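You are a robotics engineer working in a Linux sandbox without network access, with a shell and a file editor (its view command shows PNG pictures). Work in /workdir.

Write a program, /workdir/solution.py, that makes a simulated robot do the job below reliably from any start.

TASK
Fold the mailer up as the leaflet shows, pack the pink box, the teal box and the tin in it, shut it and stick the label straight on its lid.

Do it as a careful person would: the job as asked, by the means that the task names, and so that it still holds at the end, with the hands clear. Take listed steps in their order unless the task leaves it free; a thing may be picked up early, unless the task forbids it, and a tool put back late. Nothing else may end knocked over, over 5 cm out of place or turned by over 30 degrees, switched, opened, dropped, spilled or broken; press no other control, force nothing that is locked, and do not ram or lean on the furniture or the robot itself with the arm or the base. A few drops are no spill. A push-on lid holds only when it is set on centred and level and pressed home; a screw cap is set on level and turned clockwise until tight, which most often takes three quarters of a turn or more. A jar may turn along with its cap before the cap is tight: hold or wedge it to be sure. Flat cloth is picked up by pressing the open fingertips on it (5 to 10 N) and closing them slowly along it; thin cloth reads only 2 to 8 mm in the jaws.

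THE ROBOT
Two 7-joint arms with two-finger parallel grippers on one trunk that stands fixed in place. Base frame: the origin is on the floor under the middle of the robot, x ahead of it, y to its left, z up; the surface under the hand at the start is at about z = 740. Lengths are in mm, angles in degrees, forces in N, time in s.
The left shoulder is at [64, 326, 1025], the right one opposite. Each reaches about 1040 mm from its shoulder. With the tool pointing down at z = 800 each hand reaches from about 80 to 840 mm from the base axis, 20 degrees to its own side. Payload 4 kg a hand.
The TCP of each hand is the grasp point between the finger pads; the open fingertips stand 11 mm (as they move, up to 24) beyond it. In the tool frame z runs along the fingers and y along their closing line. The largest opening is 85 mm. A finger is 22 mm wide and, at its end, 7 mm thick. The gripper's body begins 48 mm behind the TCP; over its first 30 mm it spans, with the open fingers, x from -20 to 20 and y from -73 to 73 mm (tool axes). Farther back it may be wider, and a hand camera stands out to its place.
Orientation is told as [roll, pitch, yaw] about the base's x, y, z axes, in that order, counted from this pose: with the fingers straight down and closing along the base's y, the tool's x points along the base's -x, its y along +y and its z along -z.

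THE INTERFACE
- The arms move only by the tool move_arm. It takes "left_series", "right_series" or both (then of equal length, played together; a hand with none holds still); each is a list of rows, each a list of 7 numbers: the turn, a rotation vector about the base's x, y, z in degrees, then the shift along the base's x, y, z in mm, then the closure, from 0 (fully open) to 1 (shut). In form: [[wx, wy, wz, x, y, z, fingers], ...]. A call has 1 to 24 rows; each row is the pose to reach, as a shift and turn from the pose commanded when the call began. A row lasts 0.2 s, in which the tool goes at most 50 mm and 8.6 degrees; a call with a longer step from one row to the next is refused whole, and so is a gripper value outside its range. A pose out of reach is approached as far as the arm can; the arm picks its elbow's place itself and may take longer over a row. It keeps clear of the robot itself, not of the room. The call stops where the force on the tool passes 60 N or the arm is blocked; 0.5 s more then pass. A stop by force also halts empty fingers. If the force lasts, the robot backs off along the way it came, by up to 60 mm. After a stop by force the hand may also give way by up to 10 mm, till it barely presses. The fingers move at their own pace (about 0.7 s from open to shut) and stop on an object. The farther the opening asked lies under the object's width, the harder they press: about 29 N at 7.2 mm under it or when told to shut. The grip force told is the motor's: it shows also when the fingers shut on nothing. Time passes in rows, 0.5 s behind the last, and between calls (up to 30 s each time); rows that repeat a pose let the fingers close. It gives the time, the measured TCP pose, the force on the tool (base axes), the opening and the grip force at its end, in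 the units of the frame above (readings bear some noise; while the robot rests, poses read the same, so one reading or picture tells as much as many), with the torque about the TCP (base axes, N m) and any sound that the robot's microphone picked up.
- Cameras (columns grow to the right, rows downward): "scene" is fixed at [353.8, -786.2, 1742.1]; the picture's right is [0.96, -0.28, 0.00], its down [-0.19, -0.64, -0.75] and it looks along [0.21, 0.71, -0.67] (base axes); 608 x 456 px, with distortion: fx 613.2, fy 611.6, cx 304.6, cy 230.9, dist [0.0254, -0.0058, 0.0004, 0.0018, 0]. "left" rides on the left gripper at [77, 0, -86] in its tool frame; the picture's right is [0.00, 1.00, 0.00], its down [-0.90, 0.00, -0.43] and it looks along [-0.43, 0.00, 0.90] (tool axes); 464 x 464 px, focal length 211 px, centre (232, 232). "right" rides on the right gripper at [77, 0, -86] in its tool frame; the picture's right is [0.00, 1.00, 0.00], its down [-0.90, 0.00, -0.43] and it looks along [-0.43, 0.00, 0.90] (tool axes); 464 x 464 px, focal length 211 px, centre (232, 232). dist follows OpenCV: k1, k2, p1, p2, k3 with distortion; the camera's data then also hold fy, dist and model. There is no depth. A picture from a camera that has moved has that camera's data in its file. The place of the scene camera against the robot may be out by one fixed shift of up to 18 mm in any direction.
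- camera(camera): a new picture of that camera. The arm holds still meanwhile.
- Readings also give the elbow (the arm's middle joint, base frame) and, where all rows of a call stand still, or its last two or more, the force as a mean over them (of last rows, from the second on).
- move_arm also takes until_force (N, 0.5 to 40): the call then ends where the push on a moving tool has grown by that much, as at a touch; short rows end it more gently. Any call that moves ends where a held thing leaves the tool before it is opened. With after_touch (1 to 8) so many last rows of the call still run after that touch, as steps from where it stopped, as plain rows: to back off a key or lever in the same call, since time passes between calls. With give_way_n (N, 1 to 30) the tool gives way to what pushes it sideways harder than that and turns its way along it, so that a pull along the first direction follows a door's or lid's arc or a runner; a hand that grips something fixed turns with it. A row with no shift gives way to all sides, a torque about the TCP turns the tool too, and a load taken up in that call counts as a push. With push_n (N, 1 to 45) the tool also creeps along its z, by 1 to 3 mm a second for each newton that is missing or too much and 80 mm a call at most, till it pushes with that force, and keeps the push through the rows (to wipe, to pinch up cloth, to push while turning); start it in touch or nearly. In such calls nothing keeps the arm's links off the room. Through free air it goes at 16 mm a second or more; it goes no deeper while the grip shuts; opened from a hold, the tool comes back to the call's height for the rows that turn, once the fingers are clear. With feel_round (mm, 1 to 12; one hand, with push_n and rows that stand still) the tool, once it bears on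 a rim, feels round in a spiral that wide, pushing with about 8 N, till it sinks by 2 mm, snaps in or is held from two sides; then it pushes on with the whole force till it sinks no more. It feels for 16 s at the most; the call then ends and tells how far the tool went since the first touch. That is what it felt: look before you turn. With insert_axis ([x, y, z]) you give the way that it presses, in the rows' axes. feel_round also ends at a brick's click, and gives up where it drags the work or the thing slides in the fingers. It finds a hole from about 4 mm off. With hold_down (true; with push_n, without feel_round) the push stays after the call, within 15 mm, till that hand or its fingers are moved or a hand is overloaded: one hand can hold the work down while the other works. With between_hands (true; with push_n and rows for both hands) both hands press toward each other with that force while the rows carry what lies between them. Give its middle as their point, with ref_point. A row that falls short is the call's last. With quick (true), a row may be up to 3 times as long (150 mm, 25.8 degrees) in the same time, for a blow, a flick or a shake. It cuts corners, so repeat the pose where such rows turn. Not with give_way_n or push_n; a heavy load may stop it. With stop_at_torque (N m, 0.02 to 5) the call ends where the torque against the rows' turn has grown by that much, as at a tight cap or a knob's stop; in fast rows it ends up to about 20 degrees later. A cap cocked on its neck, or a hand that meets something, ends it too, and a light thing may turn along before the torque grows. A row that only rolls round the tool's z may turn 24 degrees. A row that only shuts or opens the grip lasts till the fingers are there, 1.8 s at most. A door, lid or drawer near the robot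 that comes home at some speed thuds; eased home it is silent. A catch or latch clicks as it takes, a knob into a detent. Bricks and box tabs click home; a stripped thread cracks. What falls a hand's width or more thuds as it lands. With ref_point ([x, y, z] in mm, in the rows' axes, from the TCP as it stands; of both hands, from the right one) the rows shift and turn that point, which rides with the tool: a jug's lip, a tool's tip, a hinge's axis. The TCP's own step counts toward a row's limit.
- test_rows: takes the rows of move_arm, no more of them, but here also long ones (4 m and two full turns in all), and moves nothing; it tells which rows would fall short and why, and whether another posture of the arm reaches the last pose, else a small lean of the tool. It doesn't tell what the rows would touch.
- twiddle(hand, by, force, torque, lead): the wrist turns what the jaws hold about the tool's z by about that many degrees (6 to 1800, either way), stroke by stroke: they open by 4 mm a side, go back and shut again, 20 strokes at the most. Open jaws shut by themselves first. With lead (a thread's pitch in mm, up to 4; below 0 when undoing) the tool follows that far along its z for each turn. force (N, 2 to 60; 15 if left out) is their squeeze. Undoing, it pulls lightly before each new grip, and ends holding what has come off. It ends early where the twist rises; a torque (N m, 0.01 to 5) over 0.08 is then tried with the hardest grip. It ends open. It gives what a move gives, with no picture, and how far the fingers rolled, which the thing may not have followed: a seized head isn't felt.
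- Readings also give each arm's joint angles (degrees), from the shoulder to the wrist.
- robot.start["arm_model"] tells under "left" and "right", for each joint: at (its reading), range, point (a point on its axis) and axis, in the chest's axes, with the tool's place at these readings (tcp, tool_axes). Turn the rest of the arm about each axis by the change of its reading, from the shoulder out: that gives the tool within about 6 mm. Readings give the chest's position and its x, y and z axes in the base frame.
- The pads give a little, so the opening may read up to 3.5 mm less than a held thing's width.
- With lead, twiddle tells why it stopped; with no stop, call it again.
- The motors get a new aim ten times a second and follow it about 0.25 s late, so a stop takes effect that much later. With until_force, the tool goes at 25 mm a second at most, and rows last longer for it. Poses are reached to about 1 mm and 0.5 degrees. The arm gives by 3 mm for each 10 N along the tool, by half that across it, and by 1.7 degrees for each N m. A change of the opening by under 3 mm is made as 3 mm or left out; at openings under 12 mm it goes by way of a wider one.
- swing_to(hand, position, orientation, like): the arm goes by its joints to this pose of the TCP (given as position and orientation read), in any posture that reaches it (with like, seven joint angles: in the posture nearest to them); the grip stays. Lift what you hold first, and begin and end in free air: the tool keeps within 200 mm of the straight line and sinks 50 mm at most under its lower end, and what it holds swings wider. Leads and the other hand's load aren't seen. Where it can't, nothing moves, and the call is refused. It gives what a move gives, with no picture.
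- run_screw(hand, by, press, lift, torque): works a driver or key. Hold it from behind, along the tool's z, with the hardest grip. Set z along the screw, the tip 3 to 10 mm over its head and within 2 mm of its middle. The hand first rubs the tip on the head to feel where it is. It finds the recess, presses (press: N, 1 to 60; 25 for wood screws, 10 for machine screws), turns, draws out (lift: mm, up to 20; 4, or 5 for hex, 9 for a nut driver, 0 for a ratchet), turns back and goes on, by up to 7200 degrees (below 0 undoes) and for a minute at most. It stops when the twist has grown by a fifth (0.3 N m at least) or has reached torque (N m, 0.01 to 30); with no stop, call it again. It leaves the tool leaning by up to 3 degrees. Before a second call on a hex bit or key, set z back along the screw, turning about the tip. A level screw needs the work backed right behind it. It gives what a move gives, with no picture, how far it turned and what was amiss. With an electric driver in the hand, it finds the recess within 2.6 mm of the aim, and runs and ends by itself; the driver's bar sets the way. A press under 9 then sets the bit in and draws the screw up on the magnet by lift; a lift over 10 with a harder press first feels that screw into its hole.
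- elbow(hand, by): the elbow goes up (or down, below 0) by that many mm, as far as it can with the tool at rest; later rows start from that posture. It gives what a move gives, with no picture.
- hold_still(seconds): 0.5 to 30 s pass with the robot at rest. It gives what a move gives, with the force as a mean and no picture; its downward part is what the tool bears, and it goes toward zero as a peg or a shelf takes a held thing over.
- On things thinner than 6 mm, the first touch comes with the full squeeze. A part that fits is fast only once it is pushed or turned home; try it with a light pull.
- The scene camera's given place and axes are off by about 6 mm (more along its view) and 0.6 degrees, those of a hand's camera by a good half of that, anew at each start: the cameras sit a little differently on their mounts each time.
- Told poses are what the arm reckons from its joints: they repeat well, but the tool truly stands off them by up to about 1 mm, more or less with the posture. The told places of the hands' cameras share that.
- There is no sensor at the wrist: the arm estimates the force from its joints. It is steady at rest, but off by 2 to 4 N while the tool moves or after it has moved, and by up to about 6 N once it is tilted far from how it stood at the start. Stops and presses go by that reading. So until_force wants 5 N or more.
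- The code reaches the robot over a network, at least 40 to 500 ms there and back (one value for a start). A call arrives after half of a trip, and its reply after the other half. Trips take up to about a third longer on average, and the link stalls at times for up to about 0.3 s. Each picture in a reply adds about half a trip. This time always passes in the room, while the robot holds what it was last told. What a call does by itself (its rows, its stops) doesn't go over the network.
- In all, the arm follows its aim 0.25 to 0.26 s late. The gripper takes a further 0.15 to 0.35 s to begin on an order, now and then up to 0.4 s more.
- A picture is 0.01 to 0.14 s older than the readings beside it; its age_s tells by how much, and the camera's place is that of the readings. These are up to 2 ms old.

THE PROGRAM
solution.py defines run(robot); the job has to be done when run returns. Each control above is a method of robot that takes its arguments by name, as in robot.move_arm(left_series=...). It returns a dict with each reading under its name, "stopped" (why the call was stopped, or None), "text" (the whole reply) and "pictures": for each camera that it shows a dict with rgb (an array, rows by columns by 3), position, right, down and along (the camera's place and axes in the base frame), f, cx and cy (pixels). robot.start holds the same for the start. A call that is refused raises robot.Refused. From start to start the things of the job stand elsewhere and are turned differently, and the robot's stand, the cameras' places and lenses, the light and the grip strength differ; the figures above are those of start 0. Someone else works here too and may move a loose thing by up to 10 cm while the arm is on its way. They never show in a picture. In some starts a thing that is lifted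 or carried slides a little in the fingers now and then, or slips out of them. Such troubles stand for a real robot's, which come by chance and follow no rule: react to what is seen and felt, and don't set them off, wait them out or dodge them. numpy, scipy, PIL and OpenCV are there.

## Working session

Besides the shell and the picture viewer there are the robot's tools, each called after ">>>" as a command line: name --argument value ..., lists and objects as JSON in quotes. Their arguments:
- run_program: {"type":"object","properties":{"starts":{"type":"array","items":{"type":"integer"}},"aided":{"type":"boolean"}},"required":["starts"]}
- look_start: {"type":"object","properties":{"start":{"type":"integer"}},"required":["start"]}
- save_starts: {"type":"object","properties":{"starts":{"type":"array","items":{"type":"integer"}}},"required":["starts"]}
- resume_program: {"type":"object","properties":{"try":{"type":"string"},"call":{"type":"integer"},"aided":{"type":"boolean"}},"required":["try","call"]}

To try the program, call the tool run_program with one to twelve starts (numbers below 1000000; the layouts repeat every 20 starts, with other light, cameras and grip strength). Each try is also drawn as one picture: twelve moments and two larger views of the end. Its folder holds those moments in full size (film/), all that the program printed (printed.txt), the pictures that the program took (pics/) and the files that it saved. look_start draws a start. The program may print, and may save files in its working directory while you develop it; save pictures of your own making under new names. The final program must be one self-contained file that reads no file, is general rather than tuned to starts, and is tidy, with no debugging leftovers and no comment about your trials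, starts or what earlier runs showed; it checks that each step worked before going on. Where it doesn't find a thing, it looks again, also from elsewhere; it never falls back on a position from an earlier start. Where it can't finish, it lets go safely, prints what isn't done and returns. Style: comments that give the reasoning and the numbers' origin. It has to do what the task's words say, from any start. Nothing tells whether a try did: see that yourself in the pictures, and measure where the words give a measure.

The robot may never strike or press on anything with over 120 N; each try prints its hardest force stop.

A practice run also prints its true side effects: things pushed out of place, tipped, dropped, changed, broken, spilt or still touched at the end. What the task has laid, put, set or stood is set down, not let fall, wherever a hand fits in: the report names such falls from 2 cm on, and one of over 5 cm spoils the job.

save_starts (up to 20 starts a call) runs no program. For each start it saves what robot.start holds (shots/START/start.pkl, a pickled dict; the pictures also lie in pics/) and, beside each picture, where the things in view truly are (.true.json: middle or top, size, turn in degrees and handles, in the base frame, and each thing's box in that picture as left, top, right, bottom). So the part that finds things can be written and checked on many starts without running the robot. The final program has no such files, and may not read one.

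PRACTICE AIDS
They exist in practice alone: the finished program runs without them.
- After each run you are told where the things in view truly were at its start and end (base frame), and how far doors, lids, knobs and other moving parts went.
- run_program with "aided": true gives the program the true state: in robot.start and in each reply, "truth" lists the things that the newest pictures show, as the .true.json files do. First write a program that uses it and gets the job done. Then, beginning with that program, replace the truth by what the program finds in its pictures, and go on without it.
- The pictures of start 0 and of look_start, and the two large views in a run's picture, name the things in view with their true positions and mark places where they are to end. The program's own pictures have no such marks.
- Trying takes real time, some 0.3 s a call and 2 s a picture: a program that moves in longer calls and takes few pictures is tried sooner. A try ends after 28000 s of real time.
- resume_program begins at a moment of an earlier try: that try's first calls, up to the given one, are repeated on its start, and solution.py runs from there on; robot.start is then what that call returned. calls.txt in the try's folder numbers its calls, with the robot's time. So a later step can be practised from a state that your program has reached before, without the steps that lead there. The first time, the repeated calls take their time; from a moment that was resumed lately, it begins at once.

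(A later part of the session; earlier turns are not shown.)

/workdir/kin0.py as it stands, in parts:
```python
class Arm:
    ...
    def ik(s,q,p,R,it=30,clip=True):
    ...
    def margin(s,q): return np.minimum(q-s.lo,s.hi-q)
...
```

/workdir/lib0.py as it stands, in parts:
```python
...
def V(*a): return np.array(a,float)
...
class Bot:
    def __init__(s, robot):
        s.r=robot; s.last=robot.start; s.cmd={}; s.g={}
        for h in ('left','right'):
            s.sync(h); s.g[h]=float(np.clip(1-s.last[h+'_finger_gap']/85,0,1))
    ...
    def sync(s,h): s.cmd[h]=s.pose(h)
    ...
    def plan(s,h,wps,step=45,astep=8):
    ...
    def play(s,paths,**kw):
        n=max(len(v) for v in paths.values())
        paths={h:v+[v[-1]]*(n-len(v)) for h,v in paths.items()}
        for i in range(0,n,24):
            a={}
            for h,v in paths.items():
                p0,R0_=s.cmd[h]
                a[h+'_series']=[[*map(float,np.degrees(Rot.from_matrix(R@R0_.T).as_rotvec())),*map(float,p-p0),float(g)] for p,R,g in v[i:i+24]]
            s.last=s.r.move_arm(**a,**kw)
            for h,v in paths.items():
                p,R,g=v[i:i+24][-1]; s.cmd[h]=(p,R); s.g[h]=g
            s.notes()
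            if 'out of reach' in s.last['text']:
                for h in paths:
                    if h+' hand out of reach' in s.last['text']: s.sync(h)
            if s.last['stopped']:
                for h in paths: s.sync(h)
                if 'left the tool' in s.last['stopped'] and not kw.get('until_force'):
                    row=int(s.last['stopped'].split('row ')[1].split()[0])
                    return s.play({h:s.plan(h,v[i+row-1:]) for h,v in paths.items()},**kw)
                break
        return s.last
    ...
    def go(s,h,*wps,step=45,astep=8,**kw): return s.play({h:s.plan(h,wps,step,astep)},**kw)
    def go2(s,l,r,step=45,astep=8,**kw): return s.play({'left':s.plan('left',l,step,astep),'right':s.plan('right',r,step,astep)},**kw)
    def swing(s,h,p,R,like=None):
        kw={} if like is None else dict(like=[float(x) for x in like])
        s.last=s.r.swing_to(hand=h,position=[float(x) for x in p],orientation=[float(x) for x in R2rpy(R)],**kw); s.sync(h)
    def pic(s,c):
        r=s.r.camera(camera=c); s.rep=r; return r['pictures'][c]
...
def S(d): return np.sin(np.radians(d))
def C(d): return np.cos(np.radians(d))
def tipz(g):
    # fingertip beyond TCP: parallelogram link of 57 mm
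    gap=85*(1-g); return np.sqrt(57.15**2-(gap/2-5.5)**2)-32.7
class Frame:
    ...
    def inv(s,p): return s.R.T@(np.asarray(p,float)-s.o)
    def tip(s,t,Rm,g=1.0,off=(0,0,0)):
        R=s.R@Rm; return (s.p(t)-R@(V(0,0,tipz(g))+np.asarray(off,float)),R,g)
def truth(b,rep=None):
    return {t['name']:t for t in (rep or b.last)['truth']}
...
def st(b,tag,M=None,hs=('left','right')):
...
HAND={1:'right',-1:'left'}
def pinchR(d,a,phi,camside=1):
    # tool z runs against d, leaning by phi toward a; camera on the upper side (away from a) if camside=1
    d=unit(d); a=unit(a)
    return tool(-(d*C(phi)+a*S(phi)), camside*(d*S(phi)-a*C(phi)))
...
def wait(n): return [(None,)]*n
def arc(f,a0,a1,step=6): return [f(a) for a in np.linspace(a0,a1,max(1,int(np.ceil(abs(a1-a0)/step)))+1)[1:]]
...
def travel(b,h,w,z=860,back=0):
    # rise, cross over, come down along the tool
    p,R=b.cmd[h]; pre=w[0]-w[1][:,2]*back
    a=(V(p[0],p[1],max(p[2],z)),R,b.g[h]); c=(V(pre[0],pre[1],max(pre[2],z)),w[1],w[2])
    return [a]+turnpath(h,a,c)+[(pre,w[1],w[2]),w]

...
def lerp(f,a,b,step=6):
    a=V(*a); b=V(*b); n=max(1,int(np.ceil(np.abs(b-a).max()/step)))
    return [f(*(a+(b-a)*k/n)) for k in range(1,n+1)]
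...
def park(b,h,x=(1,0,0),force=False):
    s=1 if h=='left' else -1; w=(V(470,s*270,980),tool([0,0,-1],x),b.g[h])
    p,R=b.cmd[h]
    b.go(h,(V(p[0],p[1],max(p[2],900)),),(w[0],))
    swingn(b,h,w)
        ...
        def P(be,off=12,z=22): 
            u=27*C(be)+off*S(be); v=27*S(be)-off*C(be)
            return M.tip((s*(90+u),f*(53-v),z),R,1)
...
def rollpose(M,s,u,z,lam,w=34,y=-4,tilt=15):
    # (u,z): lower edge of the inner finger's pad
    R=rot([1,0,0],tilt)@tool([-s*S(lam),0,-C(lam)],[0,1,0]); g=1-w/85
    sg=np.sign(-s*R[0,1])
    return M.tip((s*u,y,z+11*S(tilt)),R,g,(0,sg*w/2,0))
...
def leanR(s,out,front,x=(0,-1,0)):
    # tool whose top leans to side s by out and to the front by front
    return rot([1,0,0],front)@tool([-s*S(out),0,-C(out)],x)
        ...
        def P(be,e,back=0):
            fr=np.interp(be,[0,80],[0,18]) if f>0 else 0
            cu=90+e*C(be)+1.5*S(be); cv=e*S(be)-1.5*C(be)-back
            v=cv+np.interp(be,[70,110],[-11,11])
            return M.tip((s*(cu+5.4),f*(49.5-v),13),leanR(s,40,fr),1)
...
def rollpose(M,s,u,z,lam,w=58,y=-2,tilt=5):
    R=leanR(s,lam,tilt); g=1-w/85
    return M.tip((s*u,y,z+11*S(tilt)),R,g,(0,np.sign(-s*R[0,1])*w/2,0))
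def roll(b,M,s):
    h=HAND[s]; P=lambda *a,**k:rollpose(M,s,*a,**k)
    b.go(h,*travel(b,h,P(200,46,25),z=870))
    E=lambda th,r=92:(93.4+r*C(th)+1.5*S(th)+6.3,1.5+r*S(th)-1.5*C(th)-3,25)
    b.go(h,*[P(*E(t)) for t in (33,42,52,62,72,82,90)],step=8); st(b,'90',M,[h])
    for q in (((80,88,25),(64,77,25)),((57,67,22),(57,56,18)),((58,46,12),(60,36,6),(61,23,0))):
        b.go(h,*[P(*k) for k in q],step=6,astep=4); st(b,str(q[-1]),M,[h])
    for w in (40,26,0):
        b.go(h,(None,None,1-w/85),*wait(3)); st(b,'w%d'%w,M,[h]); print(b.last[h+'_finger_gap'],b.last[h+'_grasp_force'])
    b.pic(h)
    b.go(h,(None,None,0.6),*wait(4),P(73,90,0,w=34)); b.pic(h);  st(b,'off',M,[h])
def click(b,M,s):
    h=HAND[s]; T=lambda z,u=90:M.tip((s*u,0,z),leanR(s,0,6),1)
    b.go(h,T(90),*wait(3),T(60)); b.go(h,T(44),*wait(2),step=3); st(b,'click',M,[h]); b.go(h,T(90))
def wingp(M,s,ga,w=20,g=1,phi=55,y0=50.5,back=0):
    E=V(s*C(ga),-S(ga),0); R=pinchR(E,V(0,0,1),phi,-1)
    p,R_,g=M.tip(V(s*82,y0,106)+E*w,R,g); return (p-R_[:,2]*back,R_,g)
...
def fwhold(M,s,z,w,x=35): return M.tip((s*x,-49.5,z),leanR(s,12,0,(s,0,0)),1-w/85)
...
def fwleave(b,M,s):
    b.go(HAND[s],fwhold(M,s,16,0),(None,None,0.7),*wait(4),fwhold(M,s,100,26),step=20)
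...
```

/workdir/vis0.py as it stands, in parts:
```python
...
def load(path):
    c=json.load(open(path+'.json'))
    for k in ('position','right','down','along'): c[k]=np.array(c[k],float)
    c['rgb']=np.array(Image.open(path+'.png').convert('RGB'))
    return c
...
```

```bash
cd /workdir && cat >> kin0.py <<'EOF'
LOG=[]
def track(A,q,path):
    Q=[]
    for w in path:
        q,e=A.ik(q,w[0],w[1],10,clip=False)
        if e>3e-3: return None
        Q.append(q)
    return np.array(Q)
def slack(A,Q): return -99 if Q is None else float((np.minimum(Q-A.lo,A.hi-Q)-V(0,0,0,10,0,0,0)*(Q<30)).min())
def dense(b,h,a,wps):
    keep=b.cmd[h]; b.cmd[h]=a[:2]; out=b.plan(h,wps,60,15); b.cmd[h]=keep; return out
def approach(b,h,path,z=860,back=0,need=18):
    A=b.arms[h]; s=1 if h=='right' else -1
    tr=travel(b,h,path[0],z,back)
    m=slack(A,track(A,np.array(b.last[h+'_joint angles']),dense(b,h,b.cmd[h],tr+path[1:])))
    if m<need:
        p,R=b.cmd[h]; P=V(500,-s*270,1000)
        b.go(h,(V(p[0],p[1],max(p[2],z,900)),),(P,))
        w0=(P,path[0][1],b.g[h]); keep=b.cmd[h]; b.cmd[h]=w0[:2]; tr=travel(b,h,path[0],z,back); b.cmd[h]=keep
        full=dense(b,h,w0,tr+path[1:]); best=None; now=np.array(b.last[h+'_joint angles'])
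        for j3 in (0,-35,-70):
            for j5,j6 in ((0,60),(120,-50),(-120,-50)):
                for j7 in (-110,0,110):
                    q,e=A.ik([j3*0.45+(0 if s>0 else 0),45-j3*0.3,j3,85,j5,j6,j7]*V(s,1,s,1,1,1,1),P,w0[1],25)
                    if e>1e-3 or A.margin(q).min()<10: continue
                    sc=min(slack(A,track(A,q,full)),35)-np.abs(q-now).max()/25
                    if best is None or sc>best[0]: best=(sc,q)
        print('  reposture',h,round(m),'->',round(best[0]),best[1].round())
        b.swing(h,P,w0[1],best[1])
    b.go(h,*travel(b,h,path[0],z,back))
EOF
python3 - <<'EOF'
s=open('/workdir/lib0.py').read()
s=s.replace("s.r=robot; s.last=robot.start; s.cmd={}; s.g={}","s.r=robot; s.last=robot.start; s.cmd={}; s.g={}; s.arms={h:Arm(robot.start if 'arm_model' in robot.start else ARMSTART,h) for h in ('left','right')}")
s=s.replace("            s.last=s.r.move_arm(**a,**kw)\n","            q0={h:s.last[h+'_joint angles'] for h in paths}; c0=dict(s.cmd)\n            s.last=s.r.move_arm(**a,**kw)\n            for h,v in paths.items(): LOG.append((h,q0[h],c0[h],v[i:i+24],s.last[h+'_joint angles'],s.last['stopped'],s.last['t']))\n")
s=s.replace("""                    if h+' hand out of reach' in s.last['text']: s.sync(h)
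""","""                    if h+' hand out of reach' in s.last['text']: s.sync(h)
                if i+24<n: raise RuntimeError('out of reach')
""")
s=s.replace(" if 'arm_model' in robot.start else ARMSTART","")
s+='''
def roll(b,M,s):
    h=HAND[s]; P=lambda *a,**k:rollpose(M,s,*a,**k)
    E=lambda th,r=92:(93.4+r*C(th)+1.5*S(th)+6.3,1.5+r*S(th)-1.5*C(th)-3,25)
    up=[P(*E(t)) for t in (33,42,52,62,72,82,90)]; over=[P(*k) for k in ((80,88,25),(64,77,25),(57,67,22),(57,56,18),(58,46,12),(60,36,6),(61,23,0))]
    approach(b,h,[P(200,46,25)]+up+over,z=870)
    b.go(h,*up,step=8); b.go(h,*over,step=6,astep=4); st(b,'over',M,[h])
    b.go(h,(None,None,0.55),*wait(2),(None,None,1),*wait(4)); st(b,'w0',M,[h]); print(b.last[h+'_finger_gap'],b.last[h+'_grasp_force'])
    b.go(h,(None,None,0.6),*wait(4),P(73,90,0,w=34))
'''
open('/workdir/lib0.py','w').write(s)
EOF
cat > exp/e31.py <<'EOF'
def run(robot):
    import pickle
    try:
        b=Bot(robot); b.pic('scene'); M=Frame([554,0,740],-91); b.g['left']=1.0
        b.cmd['left']=fwhold(M,-1,12,0)[:2]
        roll(b,M,1); click(b,M,1); fwleave(b,M,-1)
        park(b,'left'); park(b,'right'); b.pic('scene'); st(b,'box',M,[])
    finally: pickle.dump(LOG,open('log.pkl','wb'))
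EOF
cat lib0.py kin0.py exp/e31.py > solution.py; tail -4 runs/038_start18/calls.txt; grep -n "" runs/038_start18/printed.txt | head -4 | cut -c1-200
```

```text
133 391.4 s move_arm
134 393.6 s move_arm
135 395.7 s move_arm
136 399.0 s move_arm
1:swing left [   1.   19.  -10.   97.    3.   65. -102.] [   1.   19.  -10.   97.    3.   65. -102.]
2:fwhold t344 M[554, 0, 741],-91,0 FW=90 BW=89 LID=0 lFE=89 lOW=89 lWT=94 lIW=85 rFE=-42 |l [-35.4 -49.1  15.4] F[1. 1. 4.]
3:2.8 16.1
4:ear t358 M[556, 1, 742],-91,0 FW=90 lFE=89 lOW=89 lWT=94 lIW=85 rFE=-42 rBE=141 |r [68.5 21.8 12.8] F[ 0.  4. -0.]
```

>>> resume_program --try "038_start18" --call 135 --aided true

```text
start 18: the program ran to its end; ended at 452 s after 17 calls; force stops 0; side effects: none; picture: runs/039_start18/film.png
truly, at the start (base frame, mm): mailer middle [630.0, -2.0, 741.0], turned -86.0 degrees; pink box middle [584.0, 373.0, 752.0], turned -131.0 degrees; mailer inside top [634.0, -2.0, 743.0], turned -86.0 degrees; teal box middle [775.0, 326.0, 752.0], turned -16.0 degrees; tin middle [676.0, 306.0, 750.0], turned -158.0 degrees; label middle [673.0, -331.0, 816.0], turned -74.0 degrees; mailer right front ear middle [565.0, -118.0, 741.0], turned to -0.0 degrees (shut 90.0, open 0.0); mailer left inner wall middle [618.0, 170.0, 741.0], turned to 0.0 degrees (shut 90.0, open 0.0); mailer left front ear middle [550.0, 103.0, 741.0], turned to -0.0 degrees (shut 90.0, open 0.0); mailer left wall top middle [620.0, 143.0, 741.0], turned to 0.0 degrees (shut 90.0, open 0.0); mailer front wall middle [556.0, -7.0, 741.0], turned to 0.0 degrees (shut 90.0, open 0.0); mailer left outer wall middle [622.0, 115.0, 741.0], turned to -0.0 degrees (shut 90.0, open 0.0); mailer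 right outer wall middle [638.0, -120.0, 741.0], turned to -0.0 degrees (shut 90.0, open 0.0); mailer right wall top middle [640.0, -148.0, 741.0], turned to 0.0 degrees (shut 90.0, open 0.0); mailer right inner wall middle [642.0, -175.0, 741.0], turned to 0.0 degrees (shut 90.0, open 0.0); mailer left back ear middle [695.0, 114.0, 741.0], turned to 0.0 degrees (shut 90.0, open 0.0)
truly, at the end (base frame, mm): mailer middle [554.0, 0.0, 741.0], turned -91.0 degrees; pink box middle [584.0, 373.0, 752.0], turned -131.0 degrees; mailer inside top [558.0, 0.0, 743.0], turned -91.0 degrees; teal box middle [775.0, 326.0, 752.0], turned -16.0 degrees; tin middle [676.0, 306.0, 750.0], turned -158.0 degrees; label middle [673.0, -331.0, 816.0], turned -74.0 degrees; mailer right lid wing middle [602.0, -100.0, 839.0], turned to 0.0 degrees (shut 90.0, open 0.0); mailer left lid wing middle [607.0, 99.0, 839.0], turned to 0.1 degrees (shut 90.0, open 0.0); mailer right wall top middle [552.0, -90.0, 791.0], turned to 89.3 degrees (shut 90.0, open 0.0); mailer left wall top middle [556.0, 91.0, 790.0], turned to 93.7 degrees (shut 90.0, open 0.0); mailer left front ear middle [528.0, 91.0, 765.0], turned to 89.4 degrees (shut 90.0, open 0.0); mailer left outer wall middle [556.0, 94.0, 766.0], turned to 89.4 degrees (shut 90.0, open 0.0); mailer right outer wall middle [552.0, -93.0, 766.0], turned to 89.4 degrees (shut 90.0, open 0.0); mailer right inner wall middle [552.0, -86.0, 767.0], turned to 89.9 degrees (shut 90.0, open 0.0); mailer left inner wall middle [556.0, 87.0, 766.0], turned to 85.5 degrees (shut 90.0, open 0.0); mailer right back ear middle [581.0, -90.0, 765.0], turned to 89.4 degrees (shut 90.0, open 0.0)
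truly, parts that move: mailer right front ear turns from 90 (shut) to 0 (open) degrees: -0 at the start, -42.2 to 148 on the way, 89.4 at the end; mailer left inner wall turns from 90 (shut) to 0 (open) degrees: 0 at the start, 0 to 85.5 on the way, 85.5 at the end; mailer left front ear turns from 90 (shut) to 0 (open) degrees: -0 at the start, -0 to 89.4 on the way, 89.4 at the end; mailer left wall top turns from 90 (shut) to 0 (open) degrees: 0 at the start, 0 to 93.9 on the way, 93.7 at the end; mailer front wall turns from 90 (shut) to 0 (open) degrees: 0 at the start, 0 to 90.3 on the way, 90 at the end; mailer left outer wall turns from 90 (shut) to 0 (open) degrees: -0 at the start, -0 to 89.4 on the way, 89.4 at the end; mailer right outer wall turns from 90 (shut) to 0 (open) degrees: -0 at the start, -0 to 90.5 on the way, 89.4 at the end; mailer right wall top turns from 90 (shut) to 0 (open) degrees: 0 at the start, 0 to 98.8 on the way, 89.3 at the end
  reposture right -348 -> 29 [ -53.   62. -103.   96. -132.  -76.  -48.]
over t417 M[554, 1, 741],-91,0 FW=90 lFE=89 lOW=89 lWT=94 lIW=86 rFE=89 rBE=89 rOW=88 rWT=99 rIW=36 |r [89.1 -1.7 25.7] F[-1.  1.  3.]
w0 t420 M[554, 0, 742],-91,0 FW=90 lFE=89 lOW=89 lWT=94 lIW=86 rFE=90 rBE=90 rOW=90 rWT=71 rIW=109 |r [90.3 -1.5 19.2] F[1. 1. 2.]
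9.2 21.0
  NOTE heard: click
click t427 M[554, 0, 741],-91,0 FW=90 lFE=89 lWT=94 lIW=86 rFE=90 rBE=90 rOW=90 rWT=89 rIW=90 |r [88.6  0.4 52.1] F[ 2. -2. 16.] heard:click
swing left [-18.  22. -37.  96.  14.  66. -22.] [-16.  22. -34.  97.  13.  66. -21.]
swing right [-18.  22. -37.  96.  14.  66. -22.] [-17.  22. -34.  97.  13.  66. -21.]
box t451 M[554, 0, 741],-91,0 lFE=89 lOW=89 lWT=94 lIW=86 rFE=89 rOW=89 rWT=89 rIW=90
```

```bash
cd /workdir && tail -3 runs/039_start18/calls.txt; ls runs/039_start18 runs/039_start18/pics; cat > t2.py <<'EOF'
import pickle,sys
exec(open('lib0.py').read()); exec(open('kin0.py').read())
start=pickle.load(open('shots/18/start.pkl','rb'))
AR={h:Arm(start,h) for h in ('left','right')}
for h,q0,c0,rows,q1,stp,t in pickle.load(open(sys.argv[1],'rb')):
    Q=track(AR[h],np.array(q0),rows)
    print(h[0],round(t),len(rows),np.round(q1).astype(int),None if Q is None else np.round(q1-Q[-1]).astype(int))
EOF
python3 t2.py runs/039_start18/log.pkl
```

```text
150 440.7 s move_arm
151 451.3 s swing_to
152 451.4 s camera
runs/039_start18:
calls.txt
film
film.png
log.pkl
pics
printed.txt
solution.py

runs/039_start18/pics:
178_scene.json
178_scene.png
196_scene.json
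196_scene.png
r 398 5 [ -21   27   -5   95  -38   75 -149] [ 1  0  1  0 -1  0  1]
r 408 8 [ -44   76  -80  102 -114  -55  -50] [ 0  1 -1  0  0  0  0]
r 413 19 [ -32   70  -81   99 -116  -54  -61] [ 0  0  0  0 -1  0  1]
r 417 18 [  -5   66  -66   88 -112  -67  -76] [ 0  0 -1  0  0  0  0]
r 420 8 [  -5   66  -66   88 -112  -67  -76] [0 0 0 0 0 0 1]
r 423 7 [  -6   61  -71   86 -117  -74  -72] [0 0 0 0 0 0 0]
r 425 5 [  -6   62  -68   88 -114  -70  -75] [0 0 0 0 0 1 0]
r 427 8 [  -6   63  -67   88 -114  -69  -75] [ 0 -1  0  0 -1  0  1]
r 428 2 [  -6   60  -70   87 -116  -72  -73] [ 0  0 -1  0  0  0  0]
l 432 11 [  17   38  -15   91   -2   46 -116] [0 0 0 0 0 0 0]
l 434 7 [-12  19 -15  99  -8  63 -87] [ 0  0  1  0 -1  0  1]
r 441 7 [ -42   46  -91  102 -129  -79  -59] [ 0  1 -1  0  1 -1  0]
```

View /workdir/runs/039_start18/film.png

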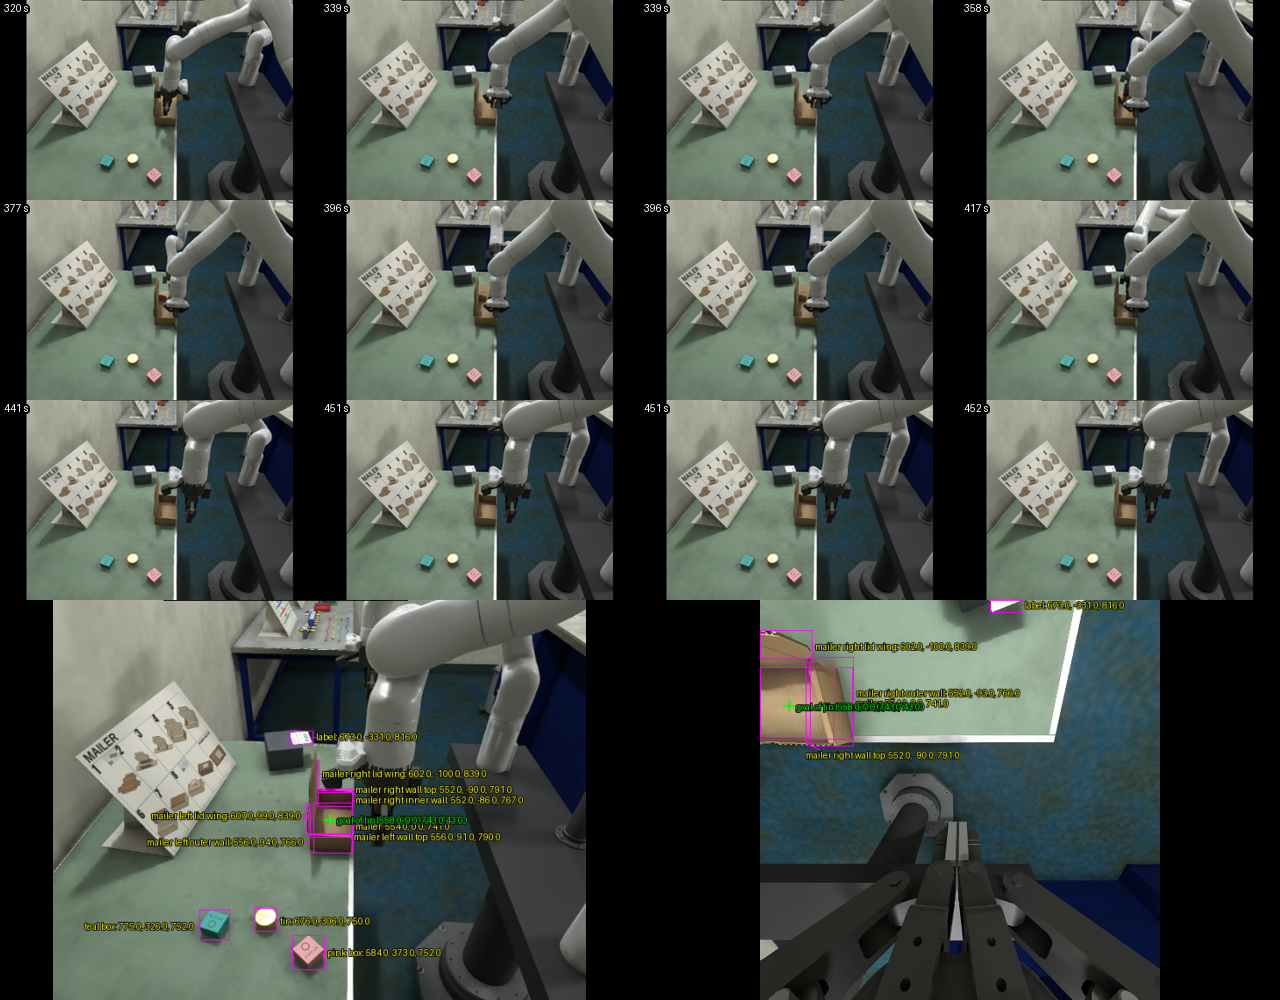

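```bash
cd /workdir && cat >> lib0.py <<'EOF'
def slide(b,M,M2,s=-1):
    h=HAND[s]; approach(b,h,[fwhold(M,s,70,30),fwhold(M,s,16,30),fwhold(M2,s,16,30)],z=900); b.go(h,fwhold(M,s,16,30),step=15)
    b.go(h,(None,None,1),*wait(4)); b.go(h,fwhold(M2,s,16,0),step=15); b.go(h,(None,None,0.7),*wait(4),fwhold(M2,s,100,26),step=20)
def pack(b,M,name,xy,offs):
    h='left'; t=ITEMS[name]; c=V(*t['centre']); yaw=(t['yaw']-M.yaw-20+45)%90-45+M.yaw+20 if name!='tin' else M.yaw+20
    I=Frame([c[0],c[1],740],yaw); R=leanR(-1,0,12)
    G=lambda z,w,F=I,o=V(0,0,0):F.tip(o+V(0,-offs,11+z),R,1-w/85,(0,0,tipz(1-42/85)-tipz(1-w/85)))
    o=V(*xy,3); put=[G(110,30,M,o),G(55,30,M,o),G(0,30,M,o)]
    approach(b,h,[G(50,66),G(0,66),G(110,30)]+put,z=880)
    b.go(h,G(0,66),step=20); b.go(h,G(0,30),*wait(4)); print(name,b.last['left_finger_gap'],b.last['left_grasp_force'])
    b.go(h,G(110,30),put[0],put[1]); b.go(h,put[2],step=10); st(b,'put',M,[h])
    b.go(h,G(0,52,M,o),*wait(3),G(90,52,M,o),step=20); b.pic(h); t=truth(b,b.rep).get(name); print('  at',t and (M.inv(t['centre']),t['yaw']-M.yaw,t['tilt']))
def wings(b,M,gmax=132):
    for s in (-1,1):
        approach(b,HAND[s],[wingp(M,s,0,g=0.6)]+arc(lambda a:wingp(M,s,a),0,gmax,15),z=950,back=50)
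    b.go2([wingp(M,-1,0)]+wait(4),[wingp(M,1,0)]+wait(4)); st(b,'pinched',M)
    for s in (1,-1):
        P=lambda a:wingp(M,s,a); b.go(HAND[s],*arc(P,0,gmax),*wait(10)); st(b,'wing',M,[HAND[s]]); b.go(HAND[s],*arc(P,gmax,68))
    b.go2(*[[wingp(M,s,68,g=0.8),*wait(3),wingp(M,s,68,g=0.8,back=70)] for s in (-1,1)]); st(b,'off',M,[])
def sidehold(M,s,z): return M.tip((s*98.5,-8,50+z),leanR(s,30,0),0.45)
def sidegrab(b,M,s=-1):
    h=HAND[s]; approach(b,h,[sidehold(M,s,8),sidehold(M,s,-8)],z=900,back=60); b.go(h,sidehold(M,s,-7),*wait(2),step=4); st(b,'side',M,[h])
def tuckpinch(M,th,g=1,back=0,y0=51.5):
    d=V(0,-S(th),C(th)); p,R,g=M.tip(V(15,y0,146)+d*20,pinchR(d,V(1,0,0),40,-1),g); return (p-R[:,2]*back,R,g)
def tuck1(b,M,top=100):
    h='right'; P=lambda a,**k:tuckpinch(M,a,**k)
    approach(b,h,[P(0,g=0.6)]+arc(P,0,top,15),z=990,back=50); b.go(h,P(0),*wait(4)); st(b,'tpinch',M,[h])
    b.go(h,*arc(P,0,top,5),*wait(10)); st(b,'ttop',M,[h])
    b.go(h,*arc(P,top,48),P(48,g=0.8),*wait(3),P(48,g=0.8,back=60)); st(b,'toff',M,[])
def lidpt(al,l,dn=0): return V(0,49.5-l*C(al)+dn*S(al),50.6+l*S(al)+dn*C(al))
def vpose(M,pt,eps,w,finger,x=20,lam=12):
    # finger: -1 the front (lower) finger's inner tip edge is at pt, +1 the rear (upper) one's
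    R=leanR(1,lam,90-eps,(1,0,0)); return M.tip(pt+V(x,0,0),R,1-w/85,(0,np.sign(finger*R[1,1]+1e-9 if eps>45 else finger*R[2,1])*w/2,11*np.tan(np.radians(lam))))
def vgrip(M,al,th,ka,rho=22,w=24):
    pt=lidpt(al,95.5+rho*C(th)+1.5*S(th),-rho*S(th)+1.5*C(th)); return vpose(M,pt,al+ka,w,-1)
def shut(b,M):
    h='right'; A=88.5
    down=[vpose(M,V(0,31,z),A,24,-1) for z in (195,165,150)]+[vgrip(M,A,120,0)]
    sw=arc(lambda a:vgrip(M,a,120,np.interp(a,[45,A],[30,0])),A,18,4)
    U=lambda al,eps,w,dn=1.5:vpose(M,lidpt(al,74,dn),eps,w,1)
    fin=lerp(U,(18,48,24),(16,80,40),5)
    approach(b,h,down+sw+fin,z=990)
    b.go(h,*down,step=5); st(b,'v',M,[h])
    for k in (5,9,12,15): b.go(h,*sw[:k][-(5 if k==5 else 4 if k==9 else 3):]); st(b,'sw%d'%k,M,[h])
    b.go(h,*sw[15:]); st(b,'in',M,[h]); b.pic('scene')
    b.go(h,*fin); st(b,'open',M,[h])
    b.go(h,U(8,80,40),step=3); st(b,'a8',M,[h]); b.go(h,U(0,80,40,-2),*wait(3),step=3); st(b,'a0',M,[h]); b.go(h,U(0,80,40,-7),*wait(10),step=3); st(b,'a-',M,[h])
    b.go(h,U(10,80,40),step=3); st(b,'up',M,[h]); b.go(h,U(0,80,40,90)); st(b,'free',M,[]); b.last=b.r.hold_still(seconds=10); b.pic(h); st(b,'later',M,[])
EOF
cat > exp/e32.py <<'EOF'
ITEMS={'pink box':dict(centre=[584,373,752],yaw=-131),'teal box':dict(centre=[775,326,752],yaw=-16),'tin':dict(centre=[676,306,750],yaw=0)}
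def run(robot):
    b=Bot(robot); b.pic('scene'); M=Frame([554,0,740],-91); M2=Frame([600,0,740],-90)
    slide(b,M,M2); M=M2; st(b,'slid',M,[])
    pack(b,M,'pink box',(-46,19),8); pack(b,M,'teal box',(46,19),8); pack(b,M,'tin',(0,-12),5)
    wings(b,M); sidegrab(b,M); tuck1(b,M); shut(b,M)
EOF
cat lib0.py kin0.py exp/e32.py > solution.py; python3 - <<'EOF'
exec(open('/workdir/lib0.py').read())
M=Frame([0,0,0],0)
for al,ka in ((88.5,0),(45,30),(18,30)):
    p,R,g=vgrip(M,al,120,ka); t=p+R[:,2]*tipz(g); print(t+R[:,1]*12,t-R[:,1]*12,R[:,2],lidpt(al,95.5))
p,R,g=vpose(M,lidpt(18,74,1.5),48,24,1); t=p+R[:,2]*tipz(g); print(t+R[:,1]*12,t-R[:,1]*12)
EOF
```

```text
[ 20.5  27.4 138.1] [ 20.5  51.4 138.8] [-0.2  0.  -1. ] [  0.   47.  146.1]
[ 20.5 -25.8  99.5] [ 20.5  -2.6 105.7] [-0.2  0.3 -0.9] [  0.  -18.  118.1]
[ 20.5 -39.7  60. ] [ 20.5 -21.9  76. ] [-0.2  0.7 -0.7] [  0.  -41.3  80.1]
[ 20.5 -39.8  60.5] [ 20.5 -21.9  76.6]
```

>>> resume_program --try "039_start18" --call 152 --aided true

```text
start 18: the program ran to its end; ended at 673 s after 73 calls; force stops 0; side effects: none; picture: runs/040_start18/film.png
truly, at the start (base frame, mm): mailer middle [630.0, -2.0, 741.0], turned -86.0 degrees; pink box middle [584.0, 373.0, 752.0], turned -131.0 degrees; mailer inside top [634.0, -2.0, 743.0], turned -86.0 degrees; teal box middle [775.0, 326.0, 752.0], turned -16.0 degrees; tin middle [676.0, 306.0, 750.0], turned -158.0 degrees; label middle [673.0, -331.0, 816.0], turned -74.0 degrees; mailer right front ear middle [565.0, -118.0, 741.0], turned to -0.0 degrees (shut 90.0, open 0.0); mailer left inner wall middle [618.0, 170.0, 741.0], turned to 0.0 degrees (shut 90.0, open 0.0); mailer left front ear middle [550.0, 103.0, 741.0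], turned to -0.0 degrees (shut 90.0, open 0.0); mailer left wall top middle [620.0, 143.0, 741.0], turned to 0.0 degrees (shut 90.0, open 0.0); mailer front wall middle [556.0, -7.0, 741.0], turned to 0.0 degrees (shut 90.0, open 0.0); mailer left outer wall middle [622.0, 115.0, 741.0], turned to -0.0 degrees (shut 90.0, open 0.0); mailer right outer wall middle [638.0, -120.0, 741.0], turned to -0.0 degrees (shut 90.0, open 0.0); mailer right wall top middle [640.0, -148.0, 741.0], turned to 0.0 degrees (shut 90.0, open 0.0); mailer right inner wall middle [642.0, -175.0, 741.0], turned to 0.0 degrees (shut 90.0, open 0.0); mailer left back ear middle [695.0, 114.0, 741.0], turned to 0.0 degrees (shut 90.0, open 0.0)
truly, at the end (base frame, mm): mailer middle [288.0, 9.0, 71.0], turned -97.0 degrees; mailer inside top [287.0, 9.0, 67.0], turned -97.0 degrees; teal box middle [625.0, -46.0, 752.0], turned 0.0 degrees; tin middle [589.0, 0.0, 750.0], turned -178.0 degrees; label middle [673.0, -331.0, 816.0], turned -74.0 degrees; label feeder middle [724.0, -316.0, 777.0], turned -74.0 degrees; leaflet middle [999.0, -77.0, 873.0], turned -97.0 degrees
truly, parts that move: mailer right front ear turns from 90 (shut) to 0 (open) degrees: -0 at the start, -0 to 90 on the way, 89.4 at the end; mailer left inner wall turns from 90 (shut) to 0 (open) degrees: 0 at the start, 0 to 85.6 on the way, 84 at the end; mailer left front ear turns from 90 (shut) to 0 (open) degrees: -0 at the start, -0 to -0 on the way, -0 at the end; mailer left wall top turns from 90 (shut) to 0 (open) degrees: 0 at the start, 0 to 95.4 on the way, 95.1 at the end; mailer front wall turns from 90 (shut) to 0 (open) degrees: 0 at the start, 0 to 90.6 on the way, 90.6 at the end; mailer left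 outer wall turns from 90 (shut) to 0 (open) degrees: -0 at the start, -0 to 89.4 on the way, 89.4 at the end; mailer right outer wall turns from 90 (shut) to 0 (open) degrees: -0 at the start, -0 to 90.5 on the way, 89.4 at the end; mailer right wall top turns from 90 (shut) to 0 (open) degrees: 0 at the start, 0 to 98.8 on the way, 95.1 at the end
slid t456 M[599, 0, 741],-90,0 FW=90 BW=89 lOW=89 lWT=94 lIW=86 rFE=89 rWT=90
pink box 41.6 20.2
put t473 M[599, 0, 741],-90,0 FW=90 BW=89 lOW=89 lWT=94 lIW=86 rOW=89 rWT=90 rIW=89 |l [-46.1  10.5  15.6] F[-0.  0.  1.]
  at (array([-48.,  18.,  15.]), -90.0, 0)
  reposture left -40 -> 28 [ 63.  41.  96. 103. 129. -78.  59.]
teal box 41.6 21.4
put t505 M[537, -37, 790],-88,82 FW=90 BW=90 LID=88 TK=9 lWT=95 rFE=89 rOW=89 rWT=95 rIW=84 rWG=-24 |l [46.2 16.2 29.4] F[-0.  7. 21.]
  at (array([46., 25., 12.]), 90.0, 0)
  NOTE heard: thud, thud
tin 44.0 20.9
put t521 M[288, 9, 71],-97,128  |l [ -0.  -16.4  13.4] F[-0.  1. -0.]
  at (array([ -0., -11.,  10.]), -88.0, 0)
  reposture left -49 -> 29 [-44.  32. -45.  92. -14.  66.  99.]
  reposture right -77 -> 29 [-52.  40. -62.  92.  -1.  64.  87.]
pinched t558 M[288, 9, 71],-97,128  |l [-101.4   50.5  105.2] F[-1.  3.  0.] |r [102.1  50.9 106.2] F[-1.  4. -1.]
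wing t566 M[288, 9, 71],-97,128  |r [ 68.5  35.7 105.9] F[ 1. -1.  1.]
wing t577 M[288, 9, 71],-97,128  |l [-68.6  35.6 105.8] F[1. 1. 0.]
off t582 M[288, 9, 71],-97,128 
  reposture left 7 -> 13 [  -8.   24.    6.   93.  -33.   74. -154.]
side t610 M[288, 9, 71],-97,128  |l [-99.1  -8.1  42.6] F[0. 3. 2.]
  reposture right 3 -> 16 [-31.  29. -20.  93. -31.  72. -64.]
tpinch t624 M[288, 9, 71],-97,128  |r [ 15.   51.4 166.3] F[-2.  3. -0.]
ttop t632 M[288, 9, 71],-97,128  |r [ 15.   31.9 142.6] F[-3. 10.  2.]
toff t636 M[288, 9, 71],-97,128 
v t642 M[288, 9, 71],-97,128  |r [ 19.9  39.1 138.3] F[-0.  1.  2.]
sw5 t644 M[288, 9, 71],-97,128  |r [ 20.4  11.7 127.8] F[-0.  2. -0.]
sw9 t646 M[288, 9, 71],-97,128  |r [ 20.5  -6.5 112.8] F[-1.  3.  0.]
sw12 t647 M[288, 9, 71],-97,128  |r [ 20.6 -17.   99.1] F[-1.  1. -1.]
sw15 t648 M[288, 9, 71],-97,128  |r [ 20.4 -25.7  84.8] F[-1.  3. -0.]
in t650 M[288, 9, 71],-97,128  |r [ 20.9 -30.5  68.3] F[1. 4. 1.]
open t652 M[288, 9, 71],-97,128  |r [ 20.7 -41.7  71.9] F[-1.  2.  1.]
a8 t653 M[288, 9, 71],-97,128  |r [ 20.7 -44.1  60.9] F[1. 1. 2.]
a0 t656 M[288, 9, 71],-97,128  |r [ 20.6 -44.8  47.6] F[-0.  2.  1.]
a- t659 M[288, 9, 71],-97,128  |r [ 20.5 -44.7  42.6] F[-0.  2.  1.]
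up t661 M[288, 9, 71],-97,128  |r [ 20.5 -43.6  63.6] F[-0.  2. -2.]
free t662 M[288, 9, 71],-97,128 
later t673 M[288, 9, 71],-97,128
```

```bash
cd /workdir && sed -i 's/b.go(h,G(110,30),put\[0\],put\[1\]); b.go(h,put\[2\],step=10)/b.go(h,G(110,30),G(110,30,M,V(-230,-10,0)),put[0],put[1]); b.go(h,put[2],step=10)/; s/G(0,52,M,o),\*wait(3),G(90,52,M,o),step=20); b.pic(h); t=truth(b,b.rep).get(name); print(.  at.,t and (M.inv(t\[.centre.\]),t\[.yaw.\]-M.yaw,t\[.tilt.\]))/&; b.go(h,G(110,52,M,V(-230,-10,0)))/; s/approach(b,h,\[G(50,66),G(0,66),G(110,30)\]+put,z=880)/approach(b,h,[G(50,66),G(0,66),G(110,30),G(110,30,M,V(-230,-10,0))]+put,z=860)/' lib0.py && grep -n "V(-230" lib0.py | cut -c1-120 && cat lib0.py kin0.py exp/e32.py > solution.py
```

```text
477:    approach(b,h,[G(50,66),G(0,66),G(110,30),G(110,30,M,V(-230,-10,0))]+put,z=860)
479:    b.go(h,G(110,30),G(110,30,M,V(-230,-10,0)),put[0],put[1]); b.go(h,put[2],step=10); st(b,'put',M,[h])
480:    b.go(h,G(0,52,M,o),*wait(3),G(90,52,M,o),step=20); b.pic(h); t=truth(b,b.rep).get(name); print('  at',t and (M.i
```

>>> resume_program --try "039_start18" --call 152 --aided true

```text
start 18: the program ran to its end; ended at 682 s after 88 calls; force stops 1, the hardest at 62 N; side effects: rp mailer flap is still touched; rp mailer left dust is still touched; picture: runs/041_start18/film.png
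truly, at the start (base frame, mm): mailer middle [630.0, -2.0, 741.0], turned -86.0 degrees; pink box middle [584.0, 373.0, 752.0], turned -131.0 degrees; mailer inside top [634.0, -2.0, 743.0], turned -86.0 degrees; teal box middle [775.0, 326.0, 752.0], turned -16.0 degrees; tin middle [676.0, 306.0, 750.0], turned -158.0 degrees; label middle [673.0, -331.0, 816.0], turned -74.0 degrees; mailer right front ear middle [565.0, -118.0, 741.0], turned to -0.0 degrees (shut 90.0, open 0.0); mailer left inner wall middle [618.0, 170.0, 741.0], turned to 0.0 degrees (shut 90.0, open 0.0); mailer left front ear middle [550.0, 103.0, 741.0], turned to -0.0 degrees (shut 90.0, open 0.0); mailer left wall top middle [620.0, 143.0, 741.0], turned to 0.0 degrees (shut 90.0, open 0.0); mailer front wall middle [556.0, -7.0, 741.0], turned to 0.0 degrees (shut 90.0, open 0.0); mailer left outer wall middle [622.0, 115.0, 741.0], turned to -0.0 degrees (shut 90.0, open 0.0); mailer right outer wall middle [638.0, -120.0, 741.0], turned to -0.0 degrees (shut 90.0, open 0.0); mailer right wall top middle [640.0, -148.0, 741.0], turned to 0.0 degrees (shut 90.0, open 0.0); mailer right inner wall middle [642.0, -175.0, 741.0], turned to 0.0 degrees (shut 90.0, open 0.0); mailer left back ear middle [695.0, 114.0, 741.0], turned to 0.0 degrees (shut 90.0, open 0.0)
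truly, at the end (base frame, mm): mailer middle [535.0, 13.0, 743.0], turned -111.0 degrees; pink box middle [576.0, 56.0, 756.0], turned 159.0 degrees; mailer inside top [539.0, 11.0, 744.0], turned -111.0 degrees; teal box middle [540.0, -47.0, 756.0], turned -22.0 degrees; tin middle [525.0, 30.0, 756.0], turned 169.0 degrees; label middle [673.0, -331.0, 816.0], turned -74.0 degrees; mailer left wall top middle [569.0, 96.0, 792.0], turned to 94.4 degrees (shut 90.0, open 0.0); mailer tuck flap middle [561.0, 2.0, 901.0], turned to 37.9 degrees (shut 90.0, open 0.0); mailer left outer wall middle [570.0, 99.0, 768.0], turned to 89.4 degrees (shut 90.0, open 0.0); mailer left inner wall middle [567.0, 93.0, 768.0], turned to 84.8 degrees (shut 90.0, open 0.0); mailer left lid wing middle [608.0, 89.0, 838.0], turned to 23.1 degrees (shut 90.0, open 0.0); mailer lid middle [579.0, -4.0, 838.0], turned to 7.2 degrees (shut 90.0, open 0.0); mailer right lid wing middle [531.0, -81.0, 838.0], turned to 68.0 degrees (shut 90.0, open 0.0); mailer back wall middle [582.0, -6.0, 766.0], turned to 89.8 degrees (shut 90.0, open 0.0); mailer right wall top middle [504.0, -72.0, 792.0], turned to 94.8 degrees (shut 90.0, open 0.0); mailer front wall middle [490.0, 30.0, 769.0], turned to 90.0 degrees (shut 90.0, open 0.0)
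truly, parts that move: mailer right front ear turns from 90 (shut) to 0 (open) degrees: -0 at the start, -0 to -0 on the way, -0 at the end; mailer left inner wall turns from 90 (shut) to 0 (open) degrees: 0 at the start, 0 to 85.6 on the way, 84.8 at the end; mailer left front ear turns from 90 (shut) to 0 (open) degrees: -0 at the start, -0 to -0 on the way, -0 at the end; mailer left wall top turns from 90 (shut) to 0 (open) degrees: 0 at the start, 0 to 94.9 on the way, 94.4 at the end; mailer front wall turns from 90 (shut) to 0 (open) degrees: 0 at the start, 0 to 90 on the way, 90 at the end; mailer left outer wall turns from 90 (shut) to 0 (open) degrees: -0 at the start, -0 to 89.5 on the way, 89.4 at the end; mailer right outer wall turns from 90 (shut) to 0 (open) degrees: -0 at the start, -0 to 89.4 on the way, 89.4 at the end; mailer right wall top turns from 90 (shut) to 0 (open) degrees: 0 at the start, 0 to 97.2 on the way, 94.8 at the end
103.5] F[ 4. 13. 45.]
open t641 M[588, -1, 741],-107,0 FW=90 LID=29 TK=12 lOW=90 lWT=95 lIW=84 lWG=47 rWT=97 rIW=82 rWG=67 |r [ 19.6 -25.2 105.4] F[ 5.  6. 40.]
  NOTE stopped in row 4 (right hand): the arm was blocked; the commanded pose is now the measured one
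a8 t643 M[586, -1, 741],-106,0 FW=90 LID=27 TK=14 lOW=90 lWT=95 lIW=84 lWG=43 rWT=95 rIW=84 rWG=68 |r [ 20.9 -21.4 107.6] F[2. 1. 8.]
  NOTE stopped in row 13 (right hand): the held thing left the tool; the commanded pose is now the measured one
  NOTE stopped in row 3 (right hand): the held thing left the tool; the commanded pose is now the measured one
  NOTE stopped in row 4 (right hand): the force on the tool passed its limit at 62 N (the readings are from after the stop); the commanded pose is now the measured one
a0 t650 M[584, 2, 741],-104,0 FW=90 LID=26 TK=20 lOW=90 lWT=95 lIW=84 lWG=30 rWT=95 rIW=84 rWG=68 |r [ 17.3 -22.9 105.9] F[1. 2. 8.]
  NOTE stopped in row 10 (right hand): the held thing left the tool; the commanded pose is now the measured one
  NOTE stopped in row 3 (right hand): the held thing left the tool; the commanded pose is now the measured one
  NOTE stopped in row 3 (right hand): the held thing left the tool; the commanded pose is now the measured one
  NOTE stopped in row 5 (right hand): the held thing left the tool; the commanded pose is now the measured one
  NOTE stopped in row 3 (right hand): the held thing left the tool; the commanded pose is now the measured one
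  NOTE stopped in row 3 (right hand): the held thing left the tool; the commanded pose is now the measured one
  NOTE stopped in row 3 (right hand): the held thing left the tool; the commanded pose is now the measured one
  NOTE stopped in row 3 (right hand): the held thing left the tool; the commanded pose is now the measured one
  NOTE stopped in row 3 (right hand): the held thing left the tool; the commanded pose is now the measured one
a- t666 M[564, 10, 742],-98,1 BW=90 LID=20 TK=83 lOW=89 lWT=94 lIW=85 lWG=6 rWT=95 rIW=84 rWG=68 |r [ 17.2 -30.1  78. ] F[-0. 10. 39.]
up t668 M[560, 8, 741],-99,0 BW=92 LID=14 TK=84 lOW=90 lWT=94 lIW=85 lWG=6 rWT=95 rIW=84 rWG=68 |r [ 20.2 -34.1  80. ] F[-1. 12. 15.]
  NOTE stopped in row 2 (right hand): the held thing left the tool; the commanded pose is now the measured one
free t671 M[535, 13, 743],-111,2 FW=90 BW=90 LID=7 TK=38 lOW=89 lWT=94 lIW=85 lWG=23 rWT=95 rWG=68
later t681 M[535, 13, 743],-111,2 FW=90 BW=90 LID=7 TK=38 lOW=89 lWT=94 lIW=85 lWG=23 rWT=95 rWG=68
```

```bash
cd /workdir && head -34 runs/041_start18/printed.txt | cut -c1-220 | sed 's/lOW=[0-9]* //; s/lWT=[0-9]* //; s/lIW=[0-9]* //; s/rWT=[0-9]* //; s/rIW=[0-9]* //; s/rOW=[0-9]* //'; ls runs/041_start18/film runs/041_start18/pics
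```

```text
slid t456 M[600, 1, 741],-90,0 FW=90 BW=89 rIW=89
pink box 41.6 20.2
put t475 M[600, 1, 741],-90,0 FW=90 BW=89 |l [-46.9   9.8  14.6] F[-0.  1.  0.]
  at (array([-48.,  18.,  15.]), -90.0, 0)
  reposture left -37 -> 28 [ 63.  41.  96. 103. 129. -78.  59.]
teal box 41.6 20.6
put t506 M[599, 2, 741],-90,0 FW=90 BW=89 |l [45.4 10.5 14.7] F[0. 3. 0.]
  at (array([48., 20., 15.]), 89.0, 0)
tin 44.0 20.6
put t524 M[599, 0, 741],-90,0 FW=90 BW=89 |l [ -0.9 -17.9  14.7] F[1. 2. 1.]
  at (array([ -1., -12.,  13.]), -88.0, 0)
  reposture left -48 -> 29 [-44.  32. -45.  92. -14.  66.  99.]
  reposture right -77 -> 29 [-52.  40. -62.  92.  -1.  64.  87.]
pinched t559 M[600, 0, 741],-90,0 rWG=-1 |l [-101.1   50.7  105.8] F[1. 4. 0.] |r [102.5  50.8 105.3] F[-1.  3.  0.]
wing t567 M[601, 0, 742],-90,0 rWG=131 |r [ 68.3  35.8 106.4] F[ 0. -1.  4.]
wing t579 M[601, -1, 742],-89,0 lWG=131 rWG=69 |l [-68.4  34.9 107. ] F[-2.  1.  4.]
off t585 M[602, -1, 741],-90,0 lWG=67 rWG=69
side t594 M[602, -1, 741],-90,0 FW=90 BW=90 lWG=67 rWG=69 |l [-98.2  -7.9  42.8] F[ 1.  3. -0.]
  reposture right 4 -> 16 [-31.  29. -20.  93. -31.  72. -64.]
tpinch t608 M[602, -1, 742],-90,0 FW=90 BW=90 lWG=67 rWG=69 |r [ 15.7  51.  165. ] F[-1.  4. -0.]
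ttop t616 M[646, 0, 746],-90,5 FW=90 LID=18 TK=75 lWG=67 rWG=69 |r [ 15.1  32.  142.4] F[-4. 10.  4.]
toff t620 M[618, 0, 741],-90,0 FW=90 BW=91 LID=6 TK=39 lWG=67 rWG=69
v t626 M[618, 0, 741],-90,0 FW=90 BW=91 LID=14 TK=84 lWG=67 rWG=69 |r [ 20.2  38.6 143.5] F[ 1. -0.  8.]
sw5 t628 M[621, -2, 741],-93,0 FW=90 BW=92 LID=27 TK=79 lWG=65 rWG=68 |r [ 20.6  12.6 131.4] F[-1.  4.  7.]
sw9 t630 M[617, -4, 742],-95,0 FW=90 LID=28 TK=84 lWG=62 rWG=68 |r [ 22.2   4.1 128.8] F[ 2. 12. 19.]
sw12 t632 M[614, -4, 742],-97,0 FW=90 LID=29 TK=90 lWG=61 rWG=68 |r [ 22.2  -0.2 126.1] F[ 5. 15. 30.]
sw15 t634 M[611, -4, 741],-98,0 FW=90 LID=29 TK=88 lWG=60 rWG=67 |r [ 22.1 -14.9 115.5] F[ 4. 10. 31.]
  NOTE stopped in row 1 (right hand): the held thing left the tool; the commanded pose is now the measured one
  NOTE stopped in row 3 (right hand): the held thing left the tool; the commanded pose is now the measured one
  NOTE stopped in row 3 (right hand): the held thing left the tool; the commanded pose is now the measured one
in t639 M[588, -1, 741],-107,0 FW=90 LID=30 TK=44 lWG=47 rWG=67 |r [ 17.8 -15.4 103.5] F[ 4. 13. 45.]
open t641 M[588, -1, 741],-107,0 FW=90 LID=29 TK=12 lWG=47 rWG=67 |r [ 19.6 -25.2 105.4] F[ 5.  6. 40.]
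  NOTE stopped in row 4 (right hand): the arm was blocked; the commanded pose is now the measured one
a8 t643 M[586, -1, 741],-106,0 FW=90 LID=27 TK=14 lWG=43 rWG=68 |r [ 20.9 -21.4 107.6] F[2. 1. 8.]
runs/041_start18/film:
00_441s.png
01_441s.png
02_442s.png
03_466s.png
04_494s.png
05_522s.png
06_554s.png
07_585s.png
08_616s.png
09_639s.png
10_681s.png
11_682s.png

runs/041_start18/pics:
199_scene.json
199_scene.png
200_scene.json
200_scene.png
214_left.json
214_left.png
225_left.json
225_left.png
234_left.json
234_left.png
273_scene.json
273_scene.png
294_right.json
294_right.png
```

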